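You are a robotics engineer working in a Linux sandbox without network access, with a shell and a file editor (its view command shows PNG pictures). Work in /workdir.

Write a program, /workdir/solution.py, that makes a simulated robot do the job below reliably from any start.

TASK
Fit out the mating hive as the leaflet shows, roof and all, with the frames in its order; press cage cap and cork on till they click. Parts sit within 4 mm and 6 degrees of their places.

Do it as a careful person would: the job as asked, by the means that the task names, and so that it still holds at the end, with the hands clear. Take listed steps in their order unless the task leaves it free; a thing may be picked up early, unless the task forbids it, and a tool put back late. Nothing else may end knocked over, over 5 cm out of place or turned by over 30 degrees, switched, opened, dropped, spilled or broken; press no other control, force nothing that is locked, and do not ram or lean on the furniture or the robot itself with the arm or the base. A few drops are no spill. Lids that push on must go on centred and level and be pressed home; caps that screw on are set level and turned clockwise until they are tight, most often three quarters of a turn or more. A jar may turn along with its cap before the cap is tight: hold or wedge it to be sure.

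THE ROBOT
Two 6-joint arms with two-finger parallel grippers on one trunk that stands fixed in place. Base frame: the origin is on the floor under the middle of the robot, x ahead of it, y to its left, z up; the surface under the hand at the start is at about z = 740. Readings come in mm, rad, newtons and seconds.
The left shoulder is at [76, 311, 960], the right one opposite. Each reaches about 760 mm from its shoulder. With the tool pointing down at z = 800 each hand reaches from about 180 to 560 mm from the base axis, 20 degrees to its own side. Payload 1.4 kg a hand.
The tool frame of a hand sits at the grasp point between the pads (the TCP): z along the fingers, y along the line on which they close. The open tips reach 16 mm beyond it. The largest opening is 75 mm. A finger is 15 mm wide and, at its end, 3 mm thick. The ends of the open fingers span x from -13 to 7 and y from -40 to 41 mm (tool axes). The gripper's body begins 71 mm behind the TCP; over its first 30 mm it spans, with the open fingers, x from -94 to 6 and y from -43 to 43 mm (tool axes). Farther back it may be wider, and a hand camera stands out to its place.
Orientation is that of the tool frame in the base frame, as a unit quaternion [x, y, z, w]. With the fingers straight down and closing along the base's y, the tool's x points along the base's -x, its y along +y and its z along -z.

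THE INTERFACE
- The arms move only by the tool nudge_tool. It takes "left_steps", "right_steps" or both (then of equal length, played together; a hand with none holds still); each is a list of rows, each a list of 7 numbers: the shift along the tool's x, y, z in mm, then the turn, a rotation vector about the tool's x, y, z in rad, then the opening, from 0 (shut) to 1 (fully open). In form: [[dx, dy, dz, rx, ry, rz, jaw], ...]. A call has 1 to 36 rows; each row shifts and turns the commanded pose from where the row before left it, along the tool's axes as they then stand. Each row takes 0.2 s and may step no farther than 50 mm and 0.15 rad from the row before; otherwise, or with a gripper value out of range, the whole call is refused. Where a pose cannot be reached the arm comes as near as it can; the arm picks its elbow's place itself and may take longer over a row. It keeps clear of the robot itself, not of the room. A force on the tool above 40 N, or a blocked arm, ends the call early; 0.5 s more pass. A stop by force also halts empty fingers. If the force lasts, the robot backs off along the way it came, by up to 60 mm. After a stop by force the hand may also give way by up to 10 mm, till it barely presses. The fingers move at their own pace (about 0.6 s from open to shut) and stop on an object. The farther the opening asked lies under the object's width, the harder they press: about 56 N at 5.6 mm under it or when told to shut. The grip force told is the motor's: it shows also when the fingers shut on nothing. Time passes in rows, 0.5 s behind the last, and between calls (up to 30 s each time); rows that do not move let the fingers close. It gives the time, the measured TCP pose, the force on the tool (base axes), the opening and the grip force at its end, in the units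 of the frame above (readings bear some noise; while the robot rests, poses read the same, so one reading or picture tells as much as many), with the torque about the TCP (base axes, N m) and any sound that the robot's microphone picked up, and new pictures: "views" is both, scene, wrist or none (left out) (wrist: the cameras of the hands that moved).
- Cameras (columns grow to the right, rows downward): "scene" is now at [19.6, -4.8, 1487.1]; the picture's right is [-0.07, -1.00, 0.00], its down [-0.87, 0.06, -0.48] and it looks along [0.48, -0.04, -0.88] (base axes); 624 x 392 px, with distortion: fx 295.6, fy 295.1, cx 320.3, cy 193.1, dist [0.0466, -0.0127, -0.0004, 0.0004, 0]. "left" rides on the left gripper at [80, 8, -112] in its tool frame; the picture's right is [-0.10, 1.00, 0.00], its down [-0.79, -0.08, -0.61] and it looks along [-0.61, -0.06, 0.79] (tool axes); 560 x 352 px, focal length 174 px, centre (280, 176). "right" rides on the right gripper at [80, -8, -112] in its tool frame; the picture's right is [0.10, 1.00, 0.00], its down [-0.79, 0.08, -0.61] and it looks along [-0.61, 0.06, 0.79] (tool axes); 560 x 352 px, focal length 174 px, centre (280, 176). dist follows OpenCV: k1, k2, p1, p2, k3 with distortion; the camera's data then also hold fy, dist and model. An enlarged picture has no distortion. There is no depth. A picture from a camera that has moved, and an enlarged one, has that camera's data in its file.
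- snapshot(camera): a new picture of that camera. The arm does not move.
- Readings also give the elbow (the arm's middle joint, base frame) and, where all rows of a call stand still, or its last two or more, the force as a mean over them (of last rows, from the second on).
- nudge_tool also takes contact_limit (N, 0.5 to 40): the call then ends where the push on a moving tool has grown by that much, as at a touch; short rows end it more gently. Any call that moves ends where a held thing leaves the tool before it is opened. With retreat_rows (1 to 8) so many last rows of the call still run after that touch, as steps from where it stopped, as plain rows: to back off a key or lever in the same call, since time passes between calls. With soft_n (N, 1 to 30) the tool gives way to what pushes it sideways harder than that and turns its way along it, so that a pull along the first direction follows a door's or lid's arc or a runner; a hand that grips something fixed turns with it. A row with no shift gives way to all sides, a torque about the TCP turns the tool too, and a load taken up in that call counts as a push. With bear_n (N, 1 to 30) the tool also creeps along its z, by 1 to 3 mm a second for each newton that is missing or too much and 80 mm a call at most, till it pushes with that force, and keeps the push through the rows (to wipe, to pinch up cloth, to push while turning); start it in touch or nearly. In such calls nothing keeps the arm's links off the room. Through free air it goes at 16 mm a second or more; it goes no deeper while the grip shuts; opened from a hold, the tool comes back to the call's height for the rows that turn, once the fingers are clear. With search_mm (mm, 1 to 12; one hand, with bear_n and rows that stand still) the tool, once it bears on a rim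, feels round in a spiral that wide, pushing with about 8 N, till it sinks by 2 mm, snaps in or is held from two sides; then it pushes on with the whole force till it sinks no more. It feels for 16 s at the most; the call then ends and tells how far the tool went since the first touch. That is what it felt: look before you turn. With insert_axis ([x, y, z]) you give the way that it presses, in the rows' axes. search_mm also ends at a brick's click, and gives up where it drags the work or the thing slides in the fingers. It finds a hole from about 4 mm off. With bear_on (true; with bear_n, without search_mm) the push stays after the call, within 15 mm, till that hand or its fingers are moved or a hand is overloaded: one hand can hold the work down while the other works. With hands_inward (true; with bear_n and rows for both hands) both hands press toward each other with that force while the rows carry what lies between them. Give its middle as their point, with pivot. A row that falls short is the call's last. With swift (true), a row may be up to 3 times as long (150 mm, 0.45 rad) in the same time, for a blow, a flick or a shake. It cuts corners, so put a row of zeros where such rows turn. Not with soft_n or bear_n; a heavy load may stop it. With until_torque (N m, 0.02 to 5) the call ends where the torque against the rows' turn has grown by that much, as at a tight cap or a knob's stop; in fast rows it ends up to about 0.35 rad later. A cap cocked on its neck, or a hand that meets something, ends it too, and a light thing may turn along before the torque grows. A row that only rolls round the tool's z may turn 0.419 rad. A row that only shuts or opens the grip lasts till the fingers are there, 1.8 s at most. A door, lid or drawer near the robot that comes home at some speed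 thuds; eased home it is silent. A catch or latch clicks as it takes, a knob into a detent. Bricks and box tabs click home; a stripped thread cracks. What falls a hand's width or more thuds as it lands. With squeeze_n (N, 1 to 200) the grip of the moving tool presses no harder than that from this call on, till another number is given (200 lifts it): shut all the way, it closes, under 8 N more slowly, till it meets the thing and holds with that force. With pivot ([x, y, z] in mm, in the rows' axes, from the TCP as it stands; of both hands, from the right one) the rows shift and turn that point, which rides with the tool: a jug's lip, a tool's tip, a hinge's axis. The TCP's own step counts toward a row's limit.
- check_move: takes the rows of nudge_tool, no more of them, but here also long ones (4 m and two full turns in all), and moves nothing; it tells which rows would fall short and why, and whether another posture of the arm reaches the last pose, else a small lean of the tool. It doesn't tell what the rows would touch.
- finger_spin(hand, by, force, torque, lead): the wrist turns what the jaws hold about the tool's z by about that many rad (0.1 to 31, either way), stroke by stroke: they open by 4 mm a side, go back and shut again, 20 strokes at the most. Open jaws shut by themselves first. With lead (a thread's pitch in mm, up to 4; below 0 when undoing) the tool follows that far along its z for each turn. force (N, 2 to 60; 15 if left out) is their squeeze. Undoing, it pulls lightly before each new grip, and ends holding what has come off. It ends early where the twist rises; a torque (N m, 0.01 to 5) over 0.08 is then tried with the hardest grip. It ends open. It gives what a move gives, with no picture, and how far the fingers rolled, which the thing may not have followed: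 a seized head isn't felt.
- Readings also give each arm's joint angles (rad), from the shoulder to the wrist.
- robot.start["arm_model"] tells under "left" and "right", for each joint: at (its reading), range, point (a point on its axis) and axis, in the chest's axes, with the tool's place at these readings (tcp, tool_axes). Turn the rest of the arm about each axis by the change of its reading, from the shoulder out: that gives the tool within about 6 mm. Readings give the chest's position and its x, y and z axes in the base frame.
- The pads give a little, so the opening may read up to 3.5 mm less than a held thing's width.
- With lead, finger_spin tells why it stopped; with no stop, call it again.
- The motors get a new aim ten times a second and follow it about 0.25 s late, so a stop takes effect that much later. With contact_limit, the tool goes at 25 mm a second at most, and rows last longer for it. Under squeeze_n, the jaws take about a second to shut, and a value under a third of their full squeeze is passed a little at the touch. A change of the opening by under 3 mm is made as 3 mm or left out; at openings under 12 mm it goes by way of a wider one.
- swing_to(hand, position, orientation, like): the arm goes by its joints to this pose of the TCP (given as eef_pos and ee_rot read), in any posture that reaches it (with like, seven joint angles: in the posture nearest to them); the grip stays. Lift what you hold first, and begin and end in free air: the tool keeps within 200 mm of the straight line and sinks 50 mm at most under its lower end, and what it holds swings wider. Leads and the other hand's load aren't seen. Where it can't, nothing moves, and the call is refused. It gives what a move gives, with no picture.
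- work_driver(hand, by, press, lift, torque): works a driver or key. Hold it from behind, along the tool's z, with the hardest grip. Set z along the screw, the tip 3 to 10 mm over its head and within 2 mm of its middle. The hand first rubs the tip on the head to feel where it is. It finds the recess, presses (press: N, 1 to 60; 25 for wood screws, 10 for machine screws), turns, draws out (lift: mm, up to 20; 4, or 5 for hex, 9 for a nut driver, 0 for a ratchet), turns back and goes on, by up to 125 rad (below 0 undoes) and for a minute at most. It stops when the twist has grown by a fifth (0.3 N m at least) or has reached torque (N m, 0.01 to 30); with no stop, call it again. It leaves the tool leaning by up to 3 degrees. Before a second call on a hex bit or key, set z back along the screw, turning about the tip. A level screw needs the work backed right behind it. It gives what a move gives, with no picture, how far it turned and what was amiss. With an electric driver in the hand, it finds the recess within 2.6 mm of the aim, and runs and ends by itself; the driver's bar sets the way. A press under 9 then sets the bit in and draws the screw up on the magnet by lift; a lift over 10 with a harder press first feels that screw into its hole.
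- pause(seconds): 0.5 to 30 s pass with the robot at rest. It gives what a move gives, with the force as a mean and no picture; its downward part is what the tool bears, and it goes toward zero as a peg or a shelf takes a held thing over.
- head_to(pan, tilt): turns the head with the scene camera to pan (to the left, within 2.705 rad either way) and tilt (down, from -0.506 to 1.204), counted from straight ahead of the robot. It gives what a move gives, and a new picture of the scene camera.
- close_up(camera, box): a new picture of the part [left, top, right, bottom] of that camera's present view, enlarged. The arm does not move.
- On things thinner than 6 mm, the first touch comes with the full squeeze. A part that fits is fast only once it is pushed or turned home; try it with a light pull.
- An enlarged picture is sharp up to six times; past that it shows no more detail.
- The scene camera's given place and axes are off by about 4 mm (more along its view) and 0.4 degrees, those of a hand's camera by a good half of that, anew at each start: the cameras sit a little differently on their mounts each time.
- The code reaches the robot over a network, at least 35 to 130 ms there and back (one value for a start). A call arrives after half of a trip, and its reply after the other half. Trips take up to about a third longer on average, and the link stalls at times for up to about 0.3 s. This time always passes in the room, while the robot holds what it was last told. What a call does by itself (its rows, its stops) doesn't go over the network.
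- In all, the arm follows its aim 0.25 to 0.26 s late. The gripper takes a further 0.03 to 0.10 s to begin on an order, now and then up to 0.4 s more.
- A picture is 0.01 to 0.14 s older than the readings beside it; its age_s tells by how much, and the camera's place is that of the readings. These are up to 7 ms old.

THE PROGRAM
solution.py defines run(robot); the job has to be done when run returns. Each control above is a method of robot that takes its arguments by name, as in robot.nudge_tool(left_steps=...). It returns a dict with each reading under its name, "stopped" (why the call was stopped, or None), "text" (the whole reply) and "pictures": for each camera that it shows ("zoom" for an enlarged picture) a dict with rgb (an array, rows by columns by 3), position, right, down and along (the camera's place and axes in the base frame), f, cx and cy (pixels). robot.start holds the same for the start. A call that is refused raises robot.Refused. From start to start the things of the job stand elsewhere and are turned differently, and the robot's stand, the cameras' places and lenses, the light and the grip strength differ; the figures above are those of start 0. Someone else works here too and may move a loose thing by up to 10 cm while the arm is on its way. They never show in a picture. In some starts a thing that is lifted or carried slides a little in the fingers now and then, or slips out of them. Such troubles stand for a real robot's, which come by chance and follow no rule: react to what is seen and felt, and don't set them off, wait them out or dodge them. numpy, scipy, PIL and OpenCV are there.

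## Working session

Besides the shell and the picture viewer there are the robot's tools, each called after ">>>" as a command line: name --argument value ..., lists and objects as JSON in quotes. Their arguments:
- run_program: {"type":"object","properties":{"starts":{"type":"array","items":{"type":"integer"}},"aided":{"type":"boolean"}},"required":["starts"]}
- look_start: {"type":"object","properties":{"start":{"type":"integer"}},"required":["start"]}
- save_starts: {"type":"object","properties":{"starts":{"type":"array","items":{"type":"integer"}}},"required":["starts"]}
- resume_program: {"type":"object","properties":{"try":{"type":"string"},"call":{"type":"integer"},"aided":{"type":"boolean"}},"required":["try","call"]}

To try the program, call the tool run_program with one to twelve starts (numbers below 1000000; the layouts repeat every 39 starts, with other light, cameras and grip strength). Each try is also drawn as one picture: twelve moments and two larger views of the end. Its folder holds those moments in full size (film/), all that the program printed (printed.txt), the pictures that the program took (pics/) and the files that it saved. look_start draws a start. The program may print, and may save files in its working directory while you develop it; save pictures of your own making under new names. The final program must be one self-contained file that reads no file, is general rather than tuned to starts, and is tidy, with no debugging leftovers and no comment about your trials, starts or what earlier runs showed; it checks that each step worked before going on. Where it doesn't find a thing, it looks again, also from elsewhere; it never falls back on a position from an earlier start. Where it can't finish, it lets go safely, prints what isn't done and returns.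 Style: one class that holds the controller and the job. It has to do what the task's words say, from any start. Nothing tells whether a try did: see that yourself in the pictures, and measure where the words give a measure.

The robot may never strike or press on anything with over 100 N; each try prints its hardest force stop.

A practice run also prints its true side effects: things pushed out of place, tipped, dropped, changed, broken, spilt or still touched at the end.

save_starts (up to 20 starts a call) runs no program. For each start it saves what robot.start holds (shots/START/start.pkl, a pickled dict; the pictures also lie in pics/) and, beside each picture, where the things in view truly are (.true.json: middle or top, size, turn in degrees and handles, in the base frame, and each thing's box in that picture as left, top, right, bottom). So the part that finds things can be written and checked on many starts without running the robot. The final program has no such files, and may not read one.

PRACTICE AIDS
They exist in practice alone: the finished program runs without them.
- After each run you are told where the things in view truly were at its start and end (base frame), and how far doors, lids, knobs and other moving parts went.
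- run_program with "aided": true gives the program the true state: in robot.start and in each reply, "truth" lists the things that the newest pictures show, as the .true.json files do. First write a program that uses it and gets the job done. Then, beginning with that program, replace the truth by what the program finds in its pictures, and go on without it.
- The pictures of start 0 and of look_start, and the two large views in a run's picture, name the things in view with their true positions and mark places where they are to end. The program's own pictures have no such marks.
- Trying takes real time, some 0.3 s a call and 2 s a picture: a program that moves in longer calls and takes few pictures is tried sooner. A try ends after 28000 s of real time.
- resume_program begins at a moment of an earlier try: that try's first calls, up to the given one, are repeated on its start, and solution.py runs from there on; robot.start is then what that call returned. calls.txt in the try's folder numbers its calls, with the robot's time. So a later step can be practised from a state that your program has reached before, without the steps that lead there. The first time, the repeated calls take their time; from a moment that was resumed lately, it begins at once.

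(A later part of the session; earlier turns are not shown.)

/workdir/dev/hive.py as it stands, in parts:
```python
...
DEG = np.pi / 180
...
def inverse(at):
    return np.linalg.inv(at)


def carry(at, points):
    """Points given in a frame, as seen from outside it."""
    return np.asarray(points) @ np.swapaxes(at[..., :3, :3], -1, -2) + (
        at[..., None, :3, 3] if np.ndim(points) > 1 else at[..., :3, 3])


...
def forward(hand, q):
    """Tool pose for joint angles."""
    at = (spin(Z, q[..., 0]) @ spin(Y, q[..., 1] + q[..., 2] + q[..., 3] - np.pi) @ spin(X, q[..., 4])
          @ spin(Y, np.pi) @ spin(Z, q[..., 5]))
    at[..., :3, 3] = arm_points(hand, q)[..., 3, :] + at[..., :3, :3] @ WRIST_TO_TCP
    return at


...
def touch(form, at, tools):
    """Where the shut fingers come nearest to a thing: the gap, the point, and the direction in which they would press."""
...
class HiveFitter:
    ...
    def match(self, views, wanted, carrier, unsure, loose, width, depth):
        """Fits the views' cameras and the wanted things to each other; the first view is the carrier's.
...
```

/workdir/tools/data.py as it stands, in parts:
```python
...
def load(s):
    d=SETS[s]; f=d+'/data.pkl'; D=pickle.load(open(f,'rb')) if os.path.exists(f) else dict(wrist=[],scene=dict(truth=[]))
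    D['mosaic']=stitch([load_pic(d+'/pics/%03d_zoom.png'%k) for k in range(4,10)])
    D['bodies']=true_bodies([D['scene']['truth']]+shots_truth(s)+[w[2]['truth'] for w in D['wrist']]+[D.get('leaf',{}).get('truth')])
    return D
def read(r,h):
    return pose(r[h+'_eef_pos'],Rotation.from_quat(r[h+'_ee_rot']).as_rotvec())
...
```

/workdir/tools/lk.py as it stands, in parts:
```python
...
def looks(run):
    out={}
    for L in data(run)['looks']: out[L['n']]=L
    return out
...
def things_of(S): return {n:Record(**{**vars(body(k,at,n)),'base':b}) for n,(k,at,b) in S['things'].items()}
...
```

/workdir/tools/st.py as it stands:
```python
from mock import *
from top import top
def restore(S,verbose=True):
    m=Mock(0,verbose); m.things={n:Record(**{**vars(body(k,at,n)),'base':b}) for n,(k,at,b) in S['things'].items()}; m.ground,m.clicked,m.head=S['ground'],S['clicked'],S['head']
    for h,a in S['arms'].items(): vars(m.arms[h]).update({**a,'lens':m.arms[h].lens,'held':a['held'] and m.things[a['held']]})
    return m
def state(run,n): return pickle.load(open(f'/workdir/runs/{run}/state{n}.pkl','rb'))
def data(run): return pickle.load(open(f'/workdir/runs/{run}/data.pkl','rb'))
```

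```bash
cd /workdir; cat src/20_arm.py; sed -n 1,140p src/60_plan.py
```

```text
# ---------------------------------------------------------------- the arms

SIDE = {"left": 1, "right": -1}
OTHER = {"left": "right", "right": "left"}
UPPER_ARM, FOREARM, WRIST_LINK, ELBOW_CRANK = 264.0, 252.25, 74.0, 0.24
WRIST_TO_TCP = np.array([44, 0, 166.3])
JOINT_LOW = np.array([-2.5, -1.536, 0.035, -1.536, -1.536, -2.059])
JOINT_HIGH = np.array([2.5, 2.059, 3.054, 1.536, 1.536, 2.059])
FULL_OPENING = 75.0


def shoulder(hand):
    return np.array([60, 300 * SIDE[hand], 960.0])


def arm_points(hand, q):
    """Shoulder, elbow and the two wrist joints for joint angles (yaw, shoulder, elbow, pitch, lean, roll)."""
    upper = np.pi / 2 - q[..., 1]
    slopes = np.stack([0 * upper, upper, upper + ELBOW_CRANK - q[..., 2], upper - q[..., 2] - q[..., 3]], -1)
    lengths = np.array([20, UPPER_ARM, FOREARM, WRIST_LINK])
    out, up = np.cumsum(lengths * np.cos(slopes), -1), np.cumsum(lengths * np.sin(slopes), -1)
    return shoulder(hand) + np.stack([out * np.cos(q[..., :1]), out * np.sin(q[..., :1]), up], -1)


def forward(hand, q):
    """Tool pose for joint angles."""
    at = (spin(Z, q[..., 0]) @ spin(Y, q[..., 1] + q[..., 2] + q[..., 3] - np.pi) @ spin(X, q[..., 4])
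          @ spin(Y, np.pi) @ spin(Z, q[..., 5]))
    at[..., :3, 3] = arm_points(hand, q)[..., 3, :] + at[..., :3, :3] @ WRIST_TO_TCP
    return at


def solve(hand, at):
    """Joint angles for a tool pose, and the room (rad) they leave to the nearest limit; below 0 if out of reach."""
    axes = at[..., :3, :3]
    wrist = at[..., :3, 3] - axes @ WRIST_TO_TCP - shoulder(hand)
    yaw = np.arctan2(wrist[..., 1], wrist[..., 0])
    cos, sin = np.cos(yaw)[..., None], np.sin(yaw)[..., None]
    ahead, aside = cos * axes[..., 0, :] + sin * axes[..., 1, :], cos * axes[..., 1, :] - sin * axes[..., 0, :]
    slope = np.arctan2(axes[..., 2, 2], ahead[..., 2])
    out = np.hypot(wrist[..., 0], wrist[..., 1]) - 20 - WRIST_LINK * np.cos(slope)
    up = wrist[..., 2] - WRIST_LINK * np.sin(slope)
    stretch = (out ** 2 + up ** 2 - UPPER_ARM ** 2 - FOREARM ** 2) / (2 * UPPER_ARM * FOREARM)
    bend = np.arccos(stretch.clip(-1, 1))
    upper = np.arctan2(up, out) + np.arctan2(FOREARM * np.sin(bend), UPPER_ARM + FOREARM * np.cos(bend))
    q = np.stack([yaw, np.pi / 2 - upper, bend + ELBOW_CRANK, wrap(upper - bend - ELBOW_CRANK - slope),
                  np.arcsin(aside[..., 2].clip(-1, 1)), np.arctan2(aside[..., 0], aside[..., 1])], -1)
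    return q, np.minimum(np.minimum(q - JOINT_LOW, JOINT_HIGH - q).min(-1), 1.2 * (1 - stretch))


def joint_twists(hand, q):
    """The twist (base axes, as columns) that each joint gives the tool."""
    at, (base, elbow, pitch, wrist) = forward(hand, q), arm_points(hand, q)
    aside = np.array([-np.sin(q[0]), np.cos(q[0]), 0])
    axes = np.array([Z, aside, aside, aside, np.cross(aside, unit(pitch - wrist)), at[:3, 2]])
    return np.c_[np.cross([shoulder(hand), base, elbow, pitch, wrist, wrist], axes), axes].T


FINGER = [(x, z, radius) for z, radius, xs in (
    (14.5, 1.5, (4.5, 0, -4.5)), (7, 2, (4, -4, -13)), (-1, 2.7, (3.5, -5, -14, -22)), (-10, 4.2, (2, -9, -20, -30)),
    (-21, 6.8, (0, -13, -26, -39)), (-33, 9.5, (-3, -20, -37, -54)), (-48, 12, (-5, -24, -44, -64, -84))) for x in xs]
HAND = np.array([(x, side * radius, z, radius) for x, z, radius in FINGER for side in (1, -1)]
                + [(x, y, -69, 14) for x in (-6, -31, -57, -82) for y in (-30, 0, 30)]
                + [(-44, 0, z, 32) for z in (-100, -135, -166)] + [(x, 0, -117, 9) for x in (0, 20, 40, 60)]
                + [(-82, 0, -92, 16), (81, 8, -116, 18)], float)
PARTING = np.outer(np.r_[[0.5, -0.5] * len(FINGER), np.zeros(len(HAND) - 2 * len(FINGER))], [0, 1, 0, 0])


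def hand_balls(hand, opening):
    """Balls (x, y, z, radius; tool axes) that fill the fingers, the gripper's body and its camera."""
    return (HAND + np.multiply.outer(opening, PARTING)) * [1, SIDE[hand], 1, 1]


def arm_balls(hand, q):
    """Balls (base frame) that fill the links from the shoulder to the wrist, and the motor that stands out there."""
    points = arm_points(hand, q)
    aside = np.stack([-np.sin(q[..., 0]), np.cos(q[..., 0]), 0 * q[..., 0]], -1)
    motor = points[..., 3, :] + 68 * np.cross(aside, unit(points[..., 2, :] - points[..., 3, :]))
    points = np.concatenate([points, motor[..., None, :]], -2)
    along = [(0, 0.3, 42), (0, 0.55, 42), (0, 0.8, 42), (0, 1, 48), (1, 0.2, 45), (1, 0.4, 42), (1, 0.6, 40),
             (1, 0.8, 38), (1, 1, 42), (2, 0.6, 38), (3, 0.5, 36), (3, 1, 38)]
    link, share, radius = (np.array(column) for column in zip(*along))
    middle = points[..., link, :] + share[:, None] * (points[..., link + 1, :] - points[..., link, :])
    return np.concatenate([middle, np.broadcast_to(radius[:, None], middle.shape[:-1] + (1,))], -1)


def carry_balls(at, balls):
    middle = carry(at, balls[..., :3])
    return np.concatenate([middle, np.broadcast_to(balls[..., 3:], middle.shape[:-1] + (1,))], -1)


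# ---------------------------------------------------------------- clearances

ROBOT = body("robot", pose())


def gaps(balls, bodies, far=40.0):
    """Distance from each ball to the nearest body, up to a limit."""
    flat = np.array(balls.reshape(-1, 4).T, np.float32, order="C")
    points, radii, least = flat[:3], flat[3], np.full(flat.shape[1], far, np.float32)
    for thing in bodies:
        form, corners = thing.shape, np.float32(corners_of(thing))[..., None]
        near = np.flatnonzero(np.maximum(corners.min(0) - points, points - corners.max(0)).max(0) < least + radii)
        if len(near):
            local = np.float32(thing.at[:3, :3].T @ (points[:, near] - thing.at[:3, 3:]))
            offsets = np.abs(local[:, None] - np.float32(form.middles.T[..., None]))
            offsets[0, form.round] = np.hypot(offsets[0, form.round], offsets[1, form.round])
            offsets[1, form.round] = 0
            outside = offsets - np.float32(form.halves.T[..., None])
            distance = np.sqrt((np.maximum(outside, 0) ** 2).sum(0)) + np.minimum(outside.max(0), 0)
            least[near] = np.minimum(least[near], distance.min(0) - radii[near])
    return least.reshape(balls.shape[:-1])


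def over_table(balls):
    return (balls[..., 2] - balls[..., 3] - TABLE).min(-1)


def off_table(points, ground):
    """How far points reach beyond the lines that bound the table's top."""
    return (points[..., :2] @ ground[:, :2].T + ground[:, 2]).max((-1, -2))


def off_robot(balls):
    """How far the balls stay from where the robot's guard against itself begins."""
    return gaps(np.concatenate([balls[..., :3], balls[..., 3:].clip(20)], -1), [ROBOT]).min(-1)


@cache
def filling(kind):
    """Balls that fill a thing's outline."""
    form = SHAPES[kind]
    counts = np.ceil(2 * form.half / np.clip(form.half.max() / 3.5, 12, 30)).astype(int)
    cell = form.half / counts
    middles = np.array(list(product(*[np.linspace(-h, h, n) for h, n in zip(form.half - cell, counts)]))) + form.middle
    balls = np.c_[middles, np.full(len(middles), 0.8 * np.linalg.norm(cell))]
    return balls[gaps(balls, [body(kind, pose())]) < 0]


# ---------------------------------------------------------------- grasps

def all_round(middle, width, cost):
    return [(middle, np.array([np.cos(a), np.sin(a), 0]), width, cost) for a in np.arange(6) * np.pi / 6]


# Where the fingers may pinch a thing: the middle, the line of closing, the width, and how poor a hold it is.
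FRAME_PINCHES = [((0, 0, 87), X, 19, 0), ((0, 22, 87), X, 19, 1.5), ((0, 67, 89), Z, 10, 5), ((0, 54, 50), X, 19, 6)]
PINCHES = {
    "box": ([((x, 0, 120), X, 14.4, 0) for x in (-111.8, 111.8)]
            + [((x, y, 110), Y, 14.5, 1) for x in (-80, -10, 75) for y in (-72.7, 72.7)]),
    "rack": [((x, 68.5, 89), Y, 11, abs(x) / 60) for x in (-117, -80, -40, 0, 40, 80, 117)],
    "guard": ([((0, -17, 47), X, 12, 0), ((0, -21, 52), X, 12, 0.5)]
              + [((side * x, -2, z), Y, 4, 0.5) for x, z in ((22, 46), (31, 38), (32, 48)) for side in (1, -1)]),
    "landing board": [((0, -30, 19), X, 14, 0), ((0, -30, 19), Y, 14, 0.3)],
    "foundation frame": FRAME_PINCHES, "brood frame": FRAME_PINCHES, "honey frame": FRAME_PINCHES,
    "feeder": [((0, 0, 84), X, 46, 0), ((21.25, 0, 82), X, 3.5, 0.5), ((21.25, -20, 82), X, 3.5, 1.5),
               ((21.25, 20, 82), X, 3.5, 1.5), ((0, 66, 89), Z, 10, 4)],
    "float": all_round((0, 0, 78), 11.4, 0) + all_round((0, 0, 40), 11.4, 1),
    "crown board": [((x, 0, 18), Y, 11, abs(x) / 20) for x in (-25, 0, 25)],
    "cage": ([((0, 0, 62), X, 18, 0), ((0, 13, 62), X, 18, 1), ((0, 0, 62), Y, 40, 0.5), ((0, 10, 40), X, 12, 1),
              ((0, 0, 30), Y, 34, 1)] + all_round((0, 0, 69), 11.4, 1)),
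    "cap": [((0, 0, 8), X, 19, 0), ((0, 0, 6), Z, 12, 1)],
    "cork": [((0, 0, 18), X, 35.6, 0), ((0, 0, 12), Z, 24, 1)],
    "roof": [((0, 0, 57), Y, 17, 0), ((14, 0, 57), Y, 17, 2)]}
PAD = np.array([(x, 0, z, 0) for x in np.arange(-5, 6, 2) for z in np.arange(-5, 16, 2)], float)
SPARE_OPENINGS = np.array([9, 15, 26])
BACKING = pose(np.outer([0, 14, 32, 55], -Z))
HANDS = list(SIDE)
CAMERA_SIGHT = np.array([-0.58, 0, 0.81])
CARE = {"cork": 3, "cage": 1.5, "cap": 1.5}  # how much more a good view counts where these are fitted
DETOUR = 6  # the cost of setting a thing down on its way


@cache
def grasps_of(kind):
    """Tool poses in a thing's own axes that pinch it well; those that its symmetry makes alike share a row."""
    options = []
    for middle, axis, width, cost in PINCHES[kind]:
        for angle, flip, shallow in product(np.arange(30) * 12 * DEG, (1, -1), (1, 6, 10, 13)):
            along = carry(spin(axis, angle), X if axis[2] else Z)
            options.append((frame_of(middle - shallow * along, flip * axis, along), width, cost))
    tools, widths, costs = (np.array(column) for column in zip(*options))
    itself = [body(kind, pose())]
    own = gaps(carry_balls(tools[:, None] @ BACKING, hand_balls("left", widths[:, None] + 8)), itself, 4.0).min((1, 2))
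    pads = PAD + np.multiply.outer(widths[:, None] / 2 - 1.2, [0, 1, 0, 0])
    area = 4 * (gaps(carry_balls(tools, pads), itself, 1.0) < 0).sum(1)
    keep = (own > 2) & (area >= 36)
    tools = likenesses(kind) @ tools[keep, None]
    return Record(tools=tools.reshape(-1, 4, 4), alike=tools.shape[1], care=CARE.get(kind, 0), widths=np.repeat(widths[keep], tools.shape[1]),
                  costs=np.repeat(costs[keep] + (4 - own[keep]) / 2 + 130 / area[keep], tools.shape[1]))


def shun(options, tool):
    """Makes the grasps or strokes dearer that resemble one which has failed."""
    offsets = inverse(tool) @ options.tools
    near = np.exp(-(turn_of(offsets) ** 2).sum(1) / 0.3 ** 2 - (offsets[:, :3, 3] ** 2).sum(1) / 15 ** 2)
    options.costs = options.costs + 3 * np.repeat(near.reshape(-1, options.alike).max(1), options.alike)


def strain(room):
    """The cost of coming close to a joint's limit."""
    return np.where(room > 0.05, 2 * ((0.3 - room).clip(0) / 0.2) ** 2 + ((0.12 - room).clip(0) / 0.03) ** 2, np.inf)


def crowding(margin):
    """The cost of coming close to another thing."""
    return np.where(margin > 1, ((8 - margin).clip(0) / 4) ** 2 + (3.5 - margin).clip(0) ** 2, np.inf)


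def awkwardness(tools):
    """The cost of fingers that lean, and of a camera that looks at them from low down."""
    return 1 + tools[..., 2, 2] + 7 * (0.6 + tools[..., 2, :3] @ CAMERA_SIGHT).clip(0)


def rough_costs(grasps, ways):
    """For each way (poses of a thing, from its rest outward), hand and grasp: a cost that heeds only reach and table."""
    costs, heights = np.full((len(ways), 2, len(grasps.tools)), np.inf), {}
    for row, way in zip(costs, ways):
        level = way[0, 2].round(3).tobytes()
        if level not in heights:
            heights[level] = over_table(carry_balls(way[0] @ grasps.tools, hand_balls("left", grasps.widths + 9)))
        above = np.flatnonzero(heights[level] > 0.5)
        for side, hand in enumerate(HANDS):
            some = above[solve(hand, way[0] @ grasps.tools[above])[1] > 0.05]
            tools = np.array([way[0] @ grasps.tools[some] @ BACKING[-1], *(way[[0, -1], None] @ grasps.tools[some])])
            row[side, some] = strain(solve(hand, tools)[1].min(0)) + grasps.costs[some] + awkwardness(tools[1])
    return costs


def exact_costs(tools, widths, way, hand, obstacles, doubt):
    """What nearness to other things adds to the cost of some grasps, and the best opening for each; the way may be off by doubt."""
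```

```bash
cd /workdir/tools; export OMP_NUM_THREADS=1; cat lk.py | head -40; cat > /tmp/dr.py <<'E'
import sys,pickle
sys.path[:0]=['/workdir/tools','/workdir/dev']
from data import *
import hive,__main__
__main__.Record=Record
run=sys.argv[1]; a,b=int(sys.argv[2]),int(sys.argv[3]); h=sys.argv[4]
from lk import *
D=load(run) if 'load' in dir() else None
E
cat data.py | head -40; cat jl.py
```

```text
"lk.py k run:n,n ... : recorded looks with the fitted outlines (k = enlargement; negative = no outlines)"
from st import *
@cache
def pic_files(run):
    F=sorted((f for f in glob.glob(f'/workdir/runs/{run}/pics/*.png') if not os.path.basename(f).startswith('000')),key=lambda f:int(os.path.basename(f).split('_')[0]))
    N=[l[0] for l in data(run)['log'] if l[1] in('snapshot','close_up','head_to')]
    assert len(F)==len(N),(len(F),len(N)); return dict(zip(N,F))
def pic_of(run,n): return load_pic(pic_files(run)[n])
def looks(run):
    out={}
    for L in data(run)['looks']: out[L['n']]=L
    return out
def views_of(run,L):
    V=L['views']
    for k,v in enumerate(V):
        p=pic_of(run,L['n']-len(V)+1+k); v.image=view_of(p,v.at).image; v.raw=p['rgb']
    return V
def things_of(S): return {n:Record(**{**vars(body(k,at,n)),'base':b}) for n,(k,at,b) in S['things'].items()}
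if __name__=='__main__':
    ims=[]; k=float(sys.argv[1])
    for a in sys.argv[2:]:
        run,ns=a.split(':'); LL=looks(run)
        for n in ns.split(','):
            L=LL[int(n)]
            for v in views_of(run,L): v.image=v.raw.astype(np.float32); ims.append(draw(v,list(things_of(L['post']).values()) if k>0 else [],k=abs(k)))
    mont(ims,'/tmp/m.png',2)
import sys; sys.path[:0]=['/workdir/dev','/workdir/tools']
import pickle,glob,json,time,os
import hive
from hive import *
from mont import mont
np.set_printoptions(precision=2,suppress=True,linewidth=170)
KIND={'hive box':'box','mouse guard':'guard','frame feeder':'feeder','feeder float':'float','queen cage':'cage','cage cap':'cap','feed cork':'cork','hive roof':'roof','frame rack':'rack'}
def true_body(t):
    k=KIND.get(t['name'],t['name'])
    if k not in SHAPES: return None
    S=SHAPES[k]; R=spin(Z,t['yaw']*DEG)@spin(X,t['tilt']*DEG if k=='guard' else 0)
    at=pose(t['centre'])@R@pose(-S.middle)
    if k=='leaflet': return body(k,pose(np.r_[t['centre'][:2],740])@spin(Z,t['yaw']*DEG)@pose([0,-3.5,0],[-26.8*DEG,0,0]))
    if t['tilt']==0: at[2,3]=t['foot_top_z'][0]
    elif k=='guard' and t['tilt']==60: at[2,3]-=carry(at,S.hull)[:,2].min()-740
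    return body(k,at)
def true_bodies(lists):
    out=[]
    for L in lists:
        for t in L or []:
            b=true_body(t)
            if b is None: continue
            if any(o.kind==b.kind and (b.kind!='brood frame' or np.linalg.norm(o.at[:3,3]-b.at[:3,3])<15) for o in out): continue
            if any(o.kind==b.kind for o in out): b.name+=' 2'
            out.append(b)
    return out
def shots_truth(s): return [json.load(open(f))['things'] for f in glob.glob(f'/workdir/shots/{s%39}/pics/*.true.json')]
def load_pic(f):
    p={k:(np.array(v) if isinstance(v,list) else v) for k,v in json.load(open(f[:-4]+'.json')).items()}; p['rgb']=cv2.imread(f)[...,::-1].copy(); return p
SETS={int(d.split('start')[1]):d for d in sorted(glob.glob('/workdir/runs/010_*')+glob.glob('/workdir/runs/013_*'))}
def load(s):
    d=SETS[s]; f=d+'/data.pkl'; D=pickle.load(open(f,'rb')) if os.path.exists(f) else dict(wrist=[],scene=dict(truth=[]))
    D['mosaic']=stitch([load_pic(d+'/pics/%03d_zoom.png'%k) for k in range(4,10)])
    D['bodies']=true_bodies([D['scene']['truth']]+shots_truth(s)+[w[2]['truth'] for w in D['wrist']]+[D.get('leaf',{}).get('truth')])
    return D
def read(r,h):
    return pose(r[h+'_eef_pos'],Rotation.from_quat(r[h+'_ee_rot']).as_rotvec())
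def diff(A,B): return np.r_[B[:3,3]-A[:3,3],turn_of(B@inverse(A))/DEG]
def draw(v,bodies,wanted=None,k=1,col=(255,255,0),crop=None):
    im=cv2.resize(v.image[...,::-1].clip(0,255).astype(np.uint8),None,fx=k,fy=k,interpolation=cv2.INTER_CUBIC)
"joint log: jl.py run hand from to"
from data import *
D=pickle.load(open('/workdir/runs/%s/data.pkl'%sys.argv[1],'rb')); h=sys.argv[2]; a,b=map(int,sys.argv[3:5]); P=None
f=lambda v,p=1:' '.join('%5.*f'%(p,x) for x in v)
for n,c,A,t in D['log']:
    aim,q,o,held,sag,slack,F,T=A[h]
    if a<=n<=b and c in('nudge_tool','swing_to') and P is not None:
        if n<a+3: print('q',f(q/DEG,0),'sag',f(sag/DEG),'slack',f(slack/DEG))
        print(n,'lead',f((aim-q)/DEG),'|dq',f((q-P)/DEG),'|d',f((forward(h,q)-forward(h,P))[:3,3]),'|F',F and f(F,0))
    P=q
```

```bash
cd /workdir/tools; export OMP_NUM_THREADS=1; python3 jl.py 032_start94 left 173 184; python3 jl.py 032_start94 left 214 222; python3 jl.py 032_start94 left 603 611; python3 lk.py 1.1 032_start94:175,185,216,223 
```

```text
q    65     2    96    81     2    65 sag   0.0   0.0  -0.1   0.0   0.1   0.1 slack   0.4   1.5   1.0   0.9   0.9   1.0
173 lead   0.3  -0.4   0.1   0.4  -0.7   0.7 |dq   0.0  -0.1   0.0   0.0   0.0   0.0 |d  -0.0  -0.0   0.2 |F     1     1     1
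q   -19    63    68    -7     8   -37 sag   0.0   0.0  -0.1   0.0   0.1   0.1 slack   0.4   1.5   1.0   0.9   0.9   1.0
174 lead   0.2   1.6  -1.3  -1.4  -0.7  -1.1 |dq -84.7  61.1 -28.3 -88.4   6.1 -101.6 |d 552.2 -478.9 -211.8 |F   -12     3     3
176 lead   0.4   2.1  -1.5   1.0   0.8  -0.7 |dq   0.2  12.4 -20.7   7.2   0.8  -1.0 |d  37.6  -8.4 -15.8 |F   -17     6     3
177 lead   0.3   1.7  -0.8   0.4   0.5   0.8 |dq   0.0   0.6  -0.1   0.1   0.0   0.2 |d  -1.8   0.7  -7.0 |F   -13     4     3
178 lead   0.2   1.1  -1.2   0.3   0.3   0.7 |dq   0.0   0.0   0.0   0.0   0.0   0.2 |d  -0.0   0.2  -0.1 |F   -14     4     1
179 lead   0.1   0.7  -0.4   0.0   0.2   0.5 |dq   0.0   0.0  -1.3   0.1   0.0   0.0 |d   4.8  -1.7   8.9 |F    -7     2     2
180 lead   0.4   1.4  -0.5  -0.3  -0.7   0.3 |dq   0.2   7.0 -10.2   3.0  -0.5   0.0 |d  10.2  -2.7 -17.4 |F   -17     4     4
181 lead  -0.8   1.3   3.5   9.3   0.3   0.3 |dq  -1.1 -12.3  27.3 -13.2   0.7  -1.0 |d -44.3   3.4 -10.6 |F    14    -2     1
182 lead  -0.9   1.3   3.6   9.8   0.2   0.4 |dq   0.1   0.0  -0.1  -0.5   0.1  -0.1 |d   2.5   0.8   2.5 |F     1     0    -1
183 lead  -0.5  -2.2   0.8  -1.0   0.8  -0.7 |dq  -0.7 -14.0  20.6  -5.8   0.9  -0.6 |d -45.7  11.0  30.8 |F    11    -2    -5
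q    65     2    97    81     2    64 sag   0.0   0.1  -0.1  -0.0   0.1   0.1 slack   0.4   1.6   1.1   0.9   0.9   1.0
214 lead   0.3  -0.5   0.2   0.5  -0.8   0.7 |dq   0.1  -0.2   0.1   0.0   0.0   0.1 |d  -0.4  -0.2   0.5 |F     2     3     0
q   -20    64    67    -6     9   -37 sag   0.0   0.1  -0.1  -0.0   0.1   0.1 slack   0.4   1.6   1.1   0.9   0.9   1.0
215 lead   0.4   1.4   0.7  -1.7  -0.9   0.2 |dq -85.2  61.7 -29.3 -87.3   6.6 -101.2 |d 551.7 -482.4 -214.3 |F    -4     0     4
217 lead   0.5   1.9  -1.7   1.4  -0.9  -1.0 |dq   0.7  12.0 -19.8   6.0  -0.7  -0.3 |d  38.0  -6.6 -14.6 |F   -17     5     3
218 lead   0.4   2.1  -1.5  -0.6  -0.5  -0.5 |dq   0.2   6.7 -10.8   3.8  -0.5   0.0 |d  11.9  -3.3 -11.9 |F   -11     3     4
219 lead  -0.7   1.3   3.2   9.2   0.3   0.7 |dq  -1.1 -11.7  26.7 -13.5   0.9  -1.3 |d -43.7   3.4 -12.8 |F    14    -4     0
220 lead  -0.8   1.4   3.3   9.8   0.3   0.8 |dq   0.1  -0.1  -0.1  -0.5   0.0  -0.1 |d   2.8   0.3   3.8 |F     0     0     1
221 lead  -0.4  -2.3   1.0  -0.9   0.8  -0.8 |dq  -0.6 -13.8  20.4  -6.0   0.8  -0.5 |d -44.5  11.0  31.2 |F    10    -3    -5
q   -22    64    62    10    21   -83 sag   0.0  -0.0  -0.0  -0.0   0.0   0.0 slack   0.4   1.6   0.9   0.9   0.9   1.0
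603 lead  -0.5   1.6  -1.1   0.5   1.3  -1.4 |dq   6.7  35.2 -28.8 -45.9  29.3 -140.8 |d 272.2 -52.5 -74.6 |F   -13     6     2
q   -21    75    45    15    20   -81 sag   0.0  -0.0  -0.0  -0.0   0.0  -0.0 slack   0.4   1.6   0.9   0.9   1.0   1.0
605 lead   0.5   1.7  -1.2   0.7  -0.7   0.8 |dq   1.0  11.7 -17.2   4.8  -0.7   1.4 |d  29.4  -1.3 -26.3 |F   -16     6     3
606 lead   0.3   1.1  -0.8   0.4   1.0  -1.0 |dq   0.0  -0.1   0.1   0.0   0.6  -0.9 |d   1.1   1.5   1.5 |F    -2     0     2
607 lead   0.5   1.8  -0.8  -1.2  -0.8   0.9 |dq   0.5   6.5  -9.7   2.9  -0.8   1.1 |d  10.5   0.3 -15.9 |F   -16     4     4
608 lead   1.4   1.1   3.2   8.8   0.9   1.8 |dq   1.9 -11.6  26.3 -14.2  -1.2   2.2 |d -29.9  30.6 -11.3 |F    12    -7     0
609 lead   1.4   1.1   3.2   9.3   1.0   2.0 |dq  -0.1   0.0   0.0  -0.5  -0.1  -0.2 |d   1.3  -1.5   1.6 |F     2     0    -0
610 lead  -0.5  -2.2   0.7  -0.7   1.0  -0.8 |dq  -1.6 -13.6  17.6  -3.1   1.2  -1.5 |d -41.2  -1.2  38.7 |F    12    -3    -4
```

View /tmp/m.png

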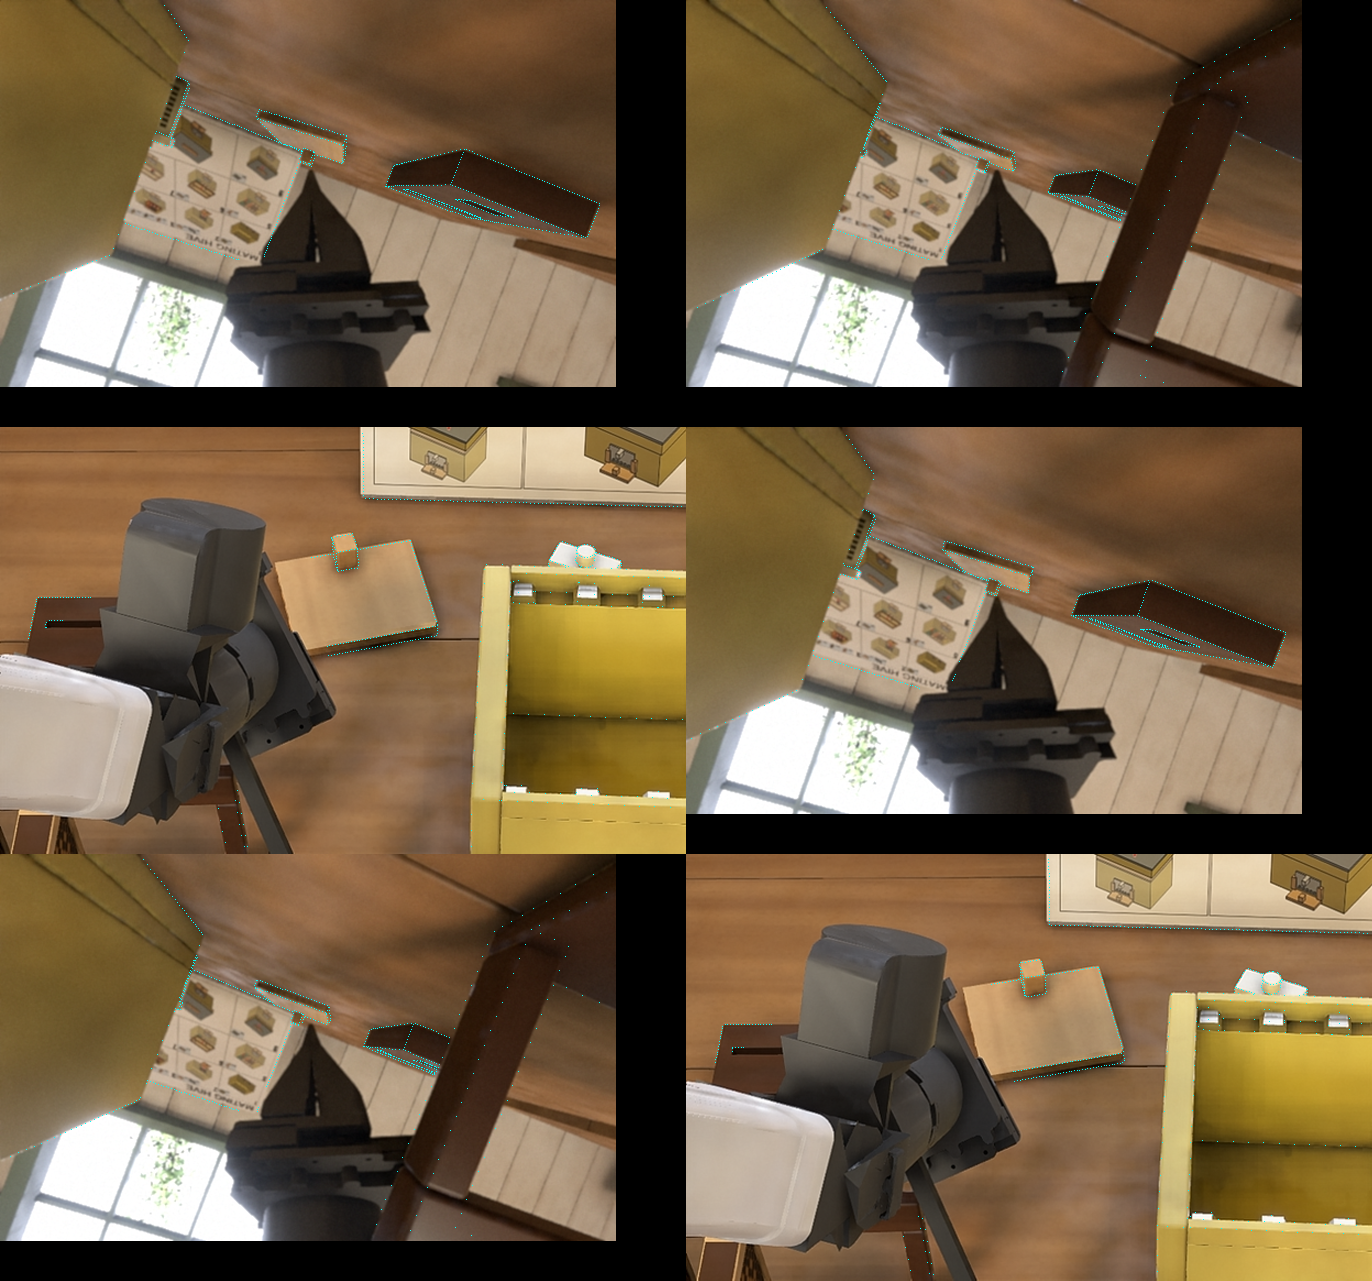

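```bash
cd /workdir; for d in runs/03[0-2]*; do grep -E "SHOVE|shoved" $d/log.txt | sed -E 's/ +/ /g' | awk -v d=${d##*/} '/SHOVE/{if(p)print d,p; p=$0} /shoved/{sub(/.*shoved/,"");print d,p,"->",$0;p=""}'; done | cut -c1-130
```

```text
030_start0 60|216 SHOVE landing board left bearing [-15 -37 0] [0] ->  [-15 -38 0] [0]
030_start0 73|269 SHOVE guard left [22 -27 0] [29] ->  [23 -26 0] [21]
030_start0 122|382 SHOVE landing board left [5 10 0] [16] ->  [0 3 0] [1]
030_start0 133|405 SHOVE landing board left bearing [-18 8 0] [0] ->  [-28 11 0] [-1]
030_start13 68|236 SHOVE guard left bearing [-99 68 0] [0] ->  [-112 88 0] [-5]
030_start20 46|98 SHOVE guard left [-22 -7 0] [27] ->  [-28 -16 0] [39]
030_start21 69|126 SHOVE guard left [15 10 0] [4] ->  [16 13 0] [9]
030_start28 74|121 SHOVE landing board left bearing [33 23 0] [0] ->  [38 28 0] [0]
030_start28 114|226 SHOVE landing board left bearing [-7 -19 0] [0] ->  [-7 -23 0] [-2]
030_start28 123|247 SHOVE guard left [-4 11 0] [-22] ->  [2 2 0] [-3]
030_start28 135|292 SHOVE landing board left [1 10 0] [-5] ->  [2 5 0] [-3]
030_start28 145|314 SHOVE landing board left [22 -8 0] [-25] ->  [26 -2 0] [-18]
030_start28 156|344 SHOVE guard left [-4 11 0] [-22] ->  [0 0 0] [0]
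030_start28 168|375 SHOVE guard left [-4 11 0] [-22] ->  [2 3 0] [-6]
030_start28 317|640 SHOVE guard left bearing [-57 -56 0] [0] ->  [-37 -70 0] [16]
030_start28 329|670 SHOVE guard left [0 20 0] [-37] ->  [-1 4 0] [-6]
030_start28 340|696 SHOVE guard left [14 31 0] [-35] ->  [14 15 0] [-14]
030_start28 349|716 SHOVE guard left [32 0 0] [-26] ->  [30 -4 0] [-18]
030_start28 358|740 SHOVE guard left [0 30 0] [-7] ->  [-1 27 0] [-5]
030_start28 1005|1518 SHOVE roof right bearing [-120 -4 0] [0] ->  [-1 0 0] [0]
030_start28 1016|1566 SHOVE roof right bearing [-120 6 0] [0] ->  [1 -1 0] [0]
030_start28 1026|1586 SHOVE roof right bearing [-114 -37 0] [0] ->  [0 0 0] [0]
030_start28 1036|1606 SHOVE roof right bearing [-117 -27 0] [0] ->  [-125 -34 0] [10]
030_start4 99|216 SHOVE landing board left [12 8 0] [-15] ->  [8 13 0] [-8]
030_start4 178|395 SHOVE guard left bearing [-75 27 0] [0] ->  [-95 16 0] [5]
030_start4 189|431 SHOVE guard left bearing [-7 19 0] [0] ->  [-22 48 0] [-10]
030_start4 200|454 SHOVE guard left bearing [-37 -15 0] [0] ->  [-47 -11 0] [1]
030_start4 236|546 SHOVE landing board left [6 11 0] [-17] ->  [11 16 0] [-10]
030_start4 312|670 SHOVE guard left [-20 18 0] [8] ->  [-21 21 0] [4]
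030_start4 349|751 SHOVE guard left [-12 -27 0] [40] ->  [-6 -24 0] [46]
030_start5 71|174 SHOVE guard left [0 18 0] [28] ->  [-4 10 0] [16]
030_start5 134|316 SHOVE guard left [4 -47 0] [13] ->  [1 -39 0] [20]
030_start5 145|343 SHOVE guard left [5 -35 0] [25] ->  [5 -31 0] [24]
030_start5 1042|1529 SHOVE roof right [-17 -56 0] [20] ->  [-14 -44 0] [14]
030_start5 1051|1574 SHOVE roof right [-42 -62 0] [15] ->  [-17 -30 0] [2]
030_start5 1060|1594 SHOVE roof right bearing [-60 -3 0] [0] ->  [2 -2 0] [1]
030_start5 1070|1616 SHOVE roof right bearing [-47 -37 0] [0] ->  [-2 -2 0] [0]
030_start5 1079|1632 SHOVE roof right bearing [-59 10 0] [0] ->  [0 1 0] [0]
030_start5 1089|1651 SHOVE roof right [16 -51 0] [19] ->  [14 -53 0] [14]
030_start5 1099|1671 SHOVE roof right bearing [-36 17 0] [0] ->  [1 -2 0] [-1]
030_start5 1109|1690 SHOVE roof right bearing [-34 21 0] [0] ->  [1 -1 0] [0]
030_start5 1118|1709 SHOVE roof right bearing [-39 46 0] [0] ->  [-9 16 0] [0]
031_start54 81|150 SHOVE guard left bearing [-79 10 0] [0] ->  [18 -18 0] [35]
031_start54 95|202 SHOVE guard left [-5 -17 0] [32] ->  [-5 -8 0] [11]
031_start54 106|234 SHOVE guard left bearing [-9 18 0] [0] ->  [-9 23 0] [2]
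031_start54 117|260 SHOVE guard left [9 -15 0] [24] ->  [3 -1 0] [11]
031_start62 46|95 SHOVE guard left [6 -25 0] [37] ->  [6 -22 0] [27]
031_start62 57|135 SHOVE guard left [2 -14 0] [25] ->  [5 -11 0] [13]
031_start65 41|83 SHOVE guard left [3 22 0] [-40] ->  [6 14 0] [-28]
031_start65 52|124 SHOVE guard left [0 5 0] [-3] ->  [0 7 0] [-8]
031_start70 96|186 SHOVE landing board left [6 -17 0] [15] ->  [2 -17 0] [8]
031_start74 166|282 SHOVE guard left [19 -8 0] [23] ->  [12 -11 0] [12]
032_start78 71|325 SHOVE landing board left bearing [7 -19 0] [0] ->  [7 -16 0] [-1]
032_start78 83|374 SHOVE landing board left bearing [-6 19 0] [0] ->  [-5 16 0] [0]
032_start78 95|402 SHOVE landing board left bearing [-16 11 0] [0] ->  [-14 6 0] [0]
032_start78 107|438 SHOVE guard left [12 -19 0] [22] ->  [7 -10 0] [15]
032_start78 118|489 SHOVE guard left [14 -19 0] [42] ->  [20 -18 0] [39]
032_start78 196|661 SHOVE landing board left bearing [-28 -28 0] [0] ->  [-26 -24 0] [-1]
032_start82 26|98 SHOVE landing board left bearing [6 19 0] [0] ->  [14 29 0] [-1]
032_start82 40|165 SHOVE guard left bearing [-12 38 0] [0] ->  [4 -8 0] [-2]
032_start82 71|258 SHOVE guard left bearing [-11 38 0] [0] ->  [2 47 0] [-13]
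032_start82 80|301 SHOVE guard left bearing [-18 -8 0] [0] ->  [-20 -5 0] [-2]
032_start82 89|330 SHOVE guard left bearing [-29 -28 0] [0] ->  [-33 -29 0] [-1]
032_start82 98|359 SHOVE guard left [-37 33 0] [2] ->  [-37 36 0] [5]
032_start82 107|391 SHOVE guard left [30 -33 0] [19] ->  [31 -39 0] [18]
032_start82 117|419 SHOVE guard left bearing [-9 18 0] [0] ->  [18 37 0] [-10]
032_start82 129|445 SHOVE guard left [48 -37 0] [26] ->  [44 -48 0] [13]
032_start82 139|480 SHOVE guard left bearing [-6 19 0] [0] ->  [16 25 0] [-18]
032_start83 19|45 SHOVE guard left [0 18 0] [28] ->  [-4 12 0] [17]
032_start83 31|99 SHOVE guard left [-1 6 0] [10] ->  [-4 6 0] [11]
032_start83 40|128 SHOVE guard left bearing [13 15 0] [0] ->  [23 15 0] [2]
032_start83 49|151 SHOVE guard left [-12 -30 0] [-2] ->  [-16 -32 0] [-1]
032_start83 58|177 SHOVE guard left [1 -35 0] [25] ->  [-1 -34 0] [24]
032_start83 67|202 SHOVE guard left [4 -19 0] [21] ->  [8 -18 0] [24]
032_start91 54|136 SHOVE guard left bearing [-103 62 0] [0] ->  [-64 5 0] [94]
032_start91 962|1384 SHOVE roof right [58 -1 0] [26] ->  [66 5 0] [20]
032_start91 972|1433 SHOVE roof right [-24 -54 0] [11] ->  [-12 -56 0] [4]
032_start94 51|166 SHOVE guard left bearing [5 -60 0] [0] ->  [-21 -37 0] [12]
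032_start94 63|205 SHOVE guard right [11 -6 0] [-1] ->  [2 -4 0] [5]
032_start94 102|325 SHOVE guard left [16 7 0] [-16] ->  [11 5 0] [-13]
032_start94 172|504 SHOVE landing board left bearing [-40 4 0] [0] ->  [1 -2 0] [0]
032_start94 213|625 SHOVE landing board left bearing [-40 3 0] [0] ->  [0 -1 0] [-1]
032_start94 223|668 SHOVE landing board left bearing [-40 4 0] [0] ->  [1 0 0] [0]
032_start94 406|1054 SHOVE cage left bearing [-3 -20 0] [0] ->  [-1 -14 0] [2]
032_start94 436|1129 SHOVE cage right bearing [-21 98 0] [0] ->  [-15 85 0] [-4]
032_start94 602|1498 SHOVE landing board left bearing [-28 28 0] [0] ->  [-3 -2 0] [-1]
032_start99 51|117 SHOVE guard left [18 12 0] [6] ->  [23 18 0] [4]
032_start99 1070|1475 SHOVE roof right bearing [-100 8 0] [0] ->  [1 0 0] [0]
032_start99 1079|1524 SHOVE roof right bearing [-97 -22 0] [0] ->  [-3 -3 0] [-1]
032_start99 1088|1545 SHOVE roof right bearing [-108 -53 0] [0] ->  [-10 -6 0] [1]
032_start99 1098|1564 SHOVE roof right bearing [-79 -12 0] [0] ->  [-7 -1 0] [0]
032_start99 1107|1588 SHOVE roof right [11 87 0] [-17] ->  [18 95 0] [-12]
032_start99 1118|1612 SHOVE roof right [0 24 0] [-13] ->  [5 28 0] [-9]
```

```bash
cd /workdir/tools; export OMP_NUM_THREADS=1; cat > /tmp/dr.py <<'E'
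import sys; sys.path[:0]=['/workdir/tools']
from lk import *
import re
for run in sorted(os.path.basename(d) for d in glob.glob('/workdir/runs/03[0-2]*')):
    T=open(f'/workdir/runs/{run}/log.txt').read().split('\n')
    if not os.path.exists(f'/workdir/runs/{run}/data.pkl'): continue
    D=data(run); LL=looks(run); lg={l[0]:l for l in D['log']}
    for i,l in enumerate(T):
        m=re.match(r'(\d+)\|\d+ SHOVE (.*) (left|right) bearing (\[.*\]) \[',l)
        if not m: continue
        n,name,h=int(m[1]),m[2],m[3]
        e=next((x for x in T[i+1:] if 'shoved' in x or 'TROUBLE' in x),None)
        if not e or 'TROUBLE' in e: continue
        n2=int(e.split('|')[0]); sw=[k for k in range(n+1,n2) if lg[k][1]=='swing_to'][-1]
        L=LL[max(k for k in LL if k<sw)]; th=things_of(L['post'])[name]; err=L['post']['arms'][h]['error']; off=err[:6]+err[6:12]
        out=[]
        for k in (sw-2,sw-1):
            tool=forward(h,lg[k][2][h][1]+off); g,p,nn=touch(th.shape,th.at,tool[None]); tip=carry(tool,14.5*Z)
            out.append((g[0],carry(inverse(th.at),tip),tip[2],tool))
        (g0,p0,z0,t0),(g1,p1,z1,t1)=out
        print(run[1:].replace('start',''),n,name[:5],m[4],'->',e.split('shoved')[1].strip(),'| gap%.1f'%g0,'tip',p0.round(),'dz%.0f'%(z1-z0),'zax%.2f'%t0[2,2],'F',np.round(lg[sw-1][2][h][6]),'q3 %.0f'%(lg[sw-2][2][h][1][2]/DEG))
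E
python3 /tmp/dr.py
```

```text
30_0 60 landi [-15 -37 0] -> [-15 -38 0] [0] | gap3.4 tip [ 16. -23.  15.] dz-5 zax-0.95 F [11.  4.  5.] q3 67
30_0 133 landi [-18 8 0] -> [-28 11 0] [-1] | gap0.0 tip [23.  5. 11.] dz-1 zax-0.95 F [10. -4.  6.] q3 57
30_13 68 guard [-99 68 0] -> [-112 88 0] [-5] | gap2.3 tip [-23. -13.  75.] dz-16 zax-0.46 F [ 6. -2. -0.] q3 112
30_28 74 landi [33 23 0] -> [38 28 0] [0] | gap3.8 tip [-31. -13.  16.] dz-1 zax-0.73 F [-13.   0.   7.] q3 51
30_28 114 landi [-7 -19 0] -> [-7 -23 0] [-2] | gap1.9 tip [ 6. 33. 13.] dz-5 zax-0.70 F [11. -2.  1.] q3 66
30_28 317 guard [-57 -56 0] -> [-37 -70 0] [16] | gap4.4 tip [-5.  9. 30.] dz-17 zax-0.46 F [11.  1.  3.] q3 33
30_28 1005 roof [-120 -4 0] -> [-1 0 0] [0] | gap-3.0 tip [-94.  49.  45.] dz-0 zax-0.61 F [6. 0. 7.] q3 98
30_28 1016 roof [-120 6 0] -> [1 -1 0] [0] | gap-0.6 tip [-103.   36.   49.] dz-46 zax-0.62 F [ 7.  1. -3.] q3 94
30_28 1026 roof [-114 -37 0] -> [0 0 0] [0] | gap0.6 tip [62. 48. 50.] dz-46 zax-0.53 F [ 6.  4. -4.] q3 100
30_28 1036 roof [-117 -27 0] -> [-125 -34 0] [10] | gap10.8 tip [-24.  89.  59.] dz1 zax-0.62 F [8. 2. 4.] q3 105
30_4 178 guard [-75 27 0] -> [-95 16 0] [5] | gap0.2 tip [44. -9. 41.] dz-1 zax-0.49 F [11.  1.  2.] q3 69
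30_4 189 guard [-7 19 0] -> [-22 48 0] [-10] | gap-3.0 tip [-21.  -2.  28.] dz-8 zax-0.75 F [12. -3.  2.] q3 63
30_4 200 guard [-37 -15 0] -> [-47 -11 0] [1] | gap2.0 tip [ 12. -19.  69.] dz-1 zax-0.72 F [13.  3.  4.] q3 30
30_5 1060 roof [-60 -3 0] -> [2 -2 0] [1] | gap1.2 tip [45. 57. 49.] dz-45 zax-0.84 F [ 8. -5. -3.] q3 63
30_5 1070 roof [-47 -37 0] -> [-2 -2 0] [0] | gap1.2 tip [-81.  19.  48.] dz-4 zax-0.64 F [ 7. -4.  3.] q3 73
30_5 1079 roof [-59 10 0] -> [0 1 0] [0] | gap-0.7 tip [71. 14. 49.] dz-4 zax-0.47 F [ 5. -2.  6.] q3 94
30_5 1099 roof [-36 17 0] -> [1 -2 0] [-1] | gap3.1 tip [-47.  49.  52.] dz-4 zax-0.58 F [ 7. -4.  6.] q3 60
30_5 1109 roof [-34 21 0] -> [1 -1 0] [0] | gap-0.2 tip [ 93. -67.  48.] dz-45 zax-0.66 F [ 9. -3.  2.] q3 56
30_5 1118 roof [-39 46 0] -> [-9 16 0] [0] | gap-2.5 tip [71. 56. 46.] dz-6 zax-0.39 F [ 5. -2.  3.] q3 107
31_54 81 guard [-79 10 0] -> [18 -18 0] [35] | gap22.7 tip [65. -9. 13.] dz-1 zax-0.52 F [11.  1. -2.] q3 80
31_54 106 guard [-9 18 0] -> [-9 23 0] [2] | gap-0.8 tip [-20.   2.  24.] dz-4 zax-0.57 F [15. -1.  2.] q3 35
32_78 71 landi [7 -19 0] -> [7 -16 0] [-1] | gap-0.2 tip [ 25. -16.  11.] dz-1 zax-0.99 F [-13.   6.   6.] q3 50
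32_78 83 landi [-6 19 0] -> [-5 16 0] [0] | gap2.0 tip [-7. 40. 15.] dz-2 zax-0.76 F [10. -3.  5.] q3 62
32_78 95 landi [-16 11 0] -> [-14 6 0] [0] | gap1.3 tip [-41.  40.  12.] dz-2 zax-0.96 F [12. -3.  5.] q3 46
32_78 196 landi [-28 -28 0] -> [-26 -24 0] [-1] | gap-0.4 tip [-33. -14.  10.] dz-2 zax-0.93 F [11.  1.  6.] q3 59
32_82 26 landi [6 19 0] -> [14 29 0] [-1] | gap-0.7 tip [ 23. -26.  12.] dz-2 zax-0.76 F [-10.  -2.   7.] q3 62
32_82 40 guard [-12 38 0] -> [4 -8 0] [-2] | gap1.9 tip [12.  5. 37.] dz-27 zax-0.75 F [15. -0.  1.] q3 19
32_82 71 guard [-11 38 0] -> [2 47 0] [-13] | gap2.3 tip [ 6.  5. 19.] dz-16 zax-0.50 F [-12.  -6.  11.] q3 53
32_82 80 guard [-18 -8 0] -> [-20 -5 0] [-2] | gap3.6 tip [ 8. -5. 70.] dz-8 zax-0.41 F [12.  3.  2.] q3 35
32_82 89 guard [-29 -28 0] -> [-33 -29 0] [-1] | gap8.8 tip [-17.  -9.  85.] dz-14 zax-0.50 F [11.  4.  3.] q3 34
32_82 117 guard [-9 18 0] -> [18 37 0] [-10] | gap-0.3 tip [-3.  3. 35.] dz-23 zax-0.52 F [9. 1. 0.] q3 72
32_82 139 guard [-6 19 0] -> [16 25 0] [-18] | gap4.0 tip [12.  9. 24.] dz-22 zax-0.34 F [-11.  -8.  10.] q3 52
32_83 40 guard [13 15 0] -> [23 15 0] [2] | gap2.0 tip [-31.   5.  13.] dz-1 zax-0.98 F [-15.  -2.   6.] q3 62
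32_91 54 guard [-103 62 0] -> [-64 5 0] [94] | gap2.3 tip [ -8. -14.  69.] dz-24 zax-0.60 F [ 8.  1. -3.] q3 89
32_94 51 guard [5 -60 0] -> [-21 -37 0] [12] | gap-3.0 tip [-15.   1.   7.] dz-1 zax-0.84 F [-16.  12.  11.] q3 55
32_94 172 landi [-40 4 0] -> [1 -2 0] [0] | gap5.1 tip [10. 13. 18.] dz-11 zax-0.53 F [14. -2.  1.] q3 36
32_94 213 landi [-40 3 0] -> [0 -1 0] [-1] | gap5.1 tip [10. 15. 18.] dz-13 zax-0.54 F [14. -4.  0.] q3 37
32_94 223 landi [-40 4 0] -> [1 0 0] [0] | gap2.5 tip [13. 16. 16.] dz-10 zax-0.55 F [14. -4.  0.] q3 36
32_94 406 cage [-3 -20 0] -> [-1 -14 0] [2] | gap6.2 tip [-1. 25. 74.] dz-7 zax-0.26 F [-9.  8. 10.] q3 38
32_94 436 cage [-21 98 0] -> [-15 85 0] [-4] | gap6.0 tip [15. -9. 29.] dz-7 zax-0.75 F [-10. -10.   8.] q3 46
32_94 602 landi [-28 28 0] -> [-3 -2 0] [-1] | gap2.8 tip [24. 24. 15.] dz-11 zax-0.66 F [12. -7.  0.] q3 35
32_99 1070 roof [-100 8 0] -> [1 0 0] [0] | gap8.4 tip [-78. -63.  58.] dz-5 zax-0.56 F [5. 0. 8.] q3 69
32_99 1079 roof [-97 -22 0] -> [-3 -3 0] [-1] | gap7.7 tip [-87.  31.  56.] dz-48 zax-0.52 F [ 6.  3. -3.] q3 97
32_99 1088 roof [-108 -53 0] -> [-10 -6 0] [1] | gap5.3 tip [ 9. 36. 53.] dz-48 zax-0.82 F [ 7.  2. -3.] q3 93
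32_99 1098 roof [-79 -12 0] -> [-7 -1 0] [0] | gap9.8 tip [-13.  62.  58.] dz-32 zax-0.92 F [ 9.  1. -3.] q3 54
```

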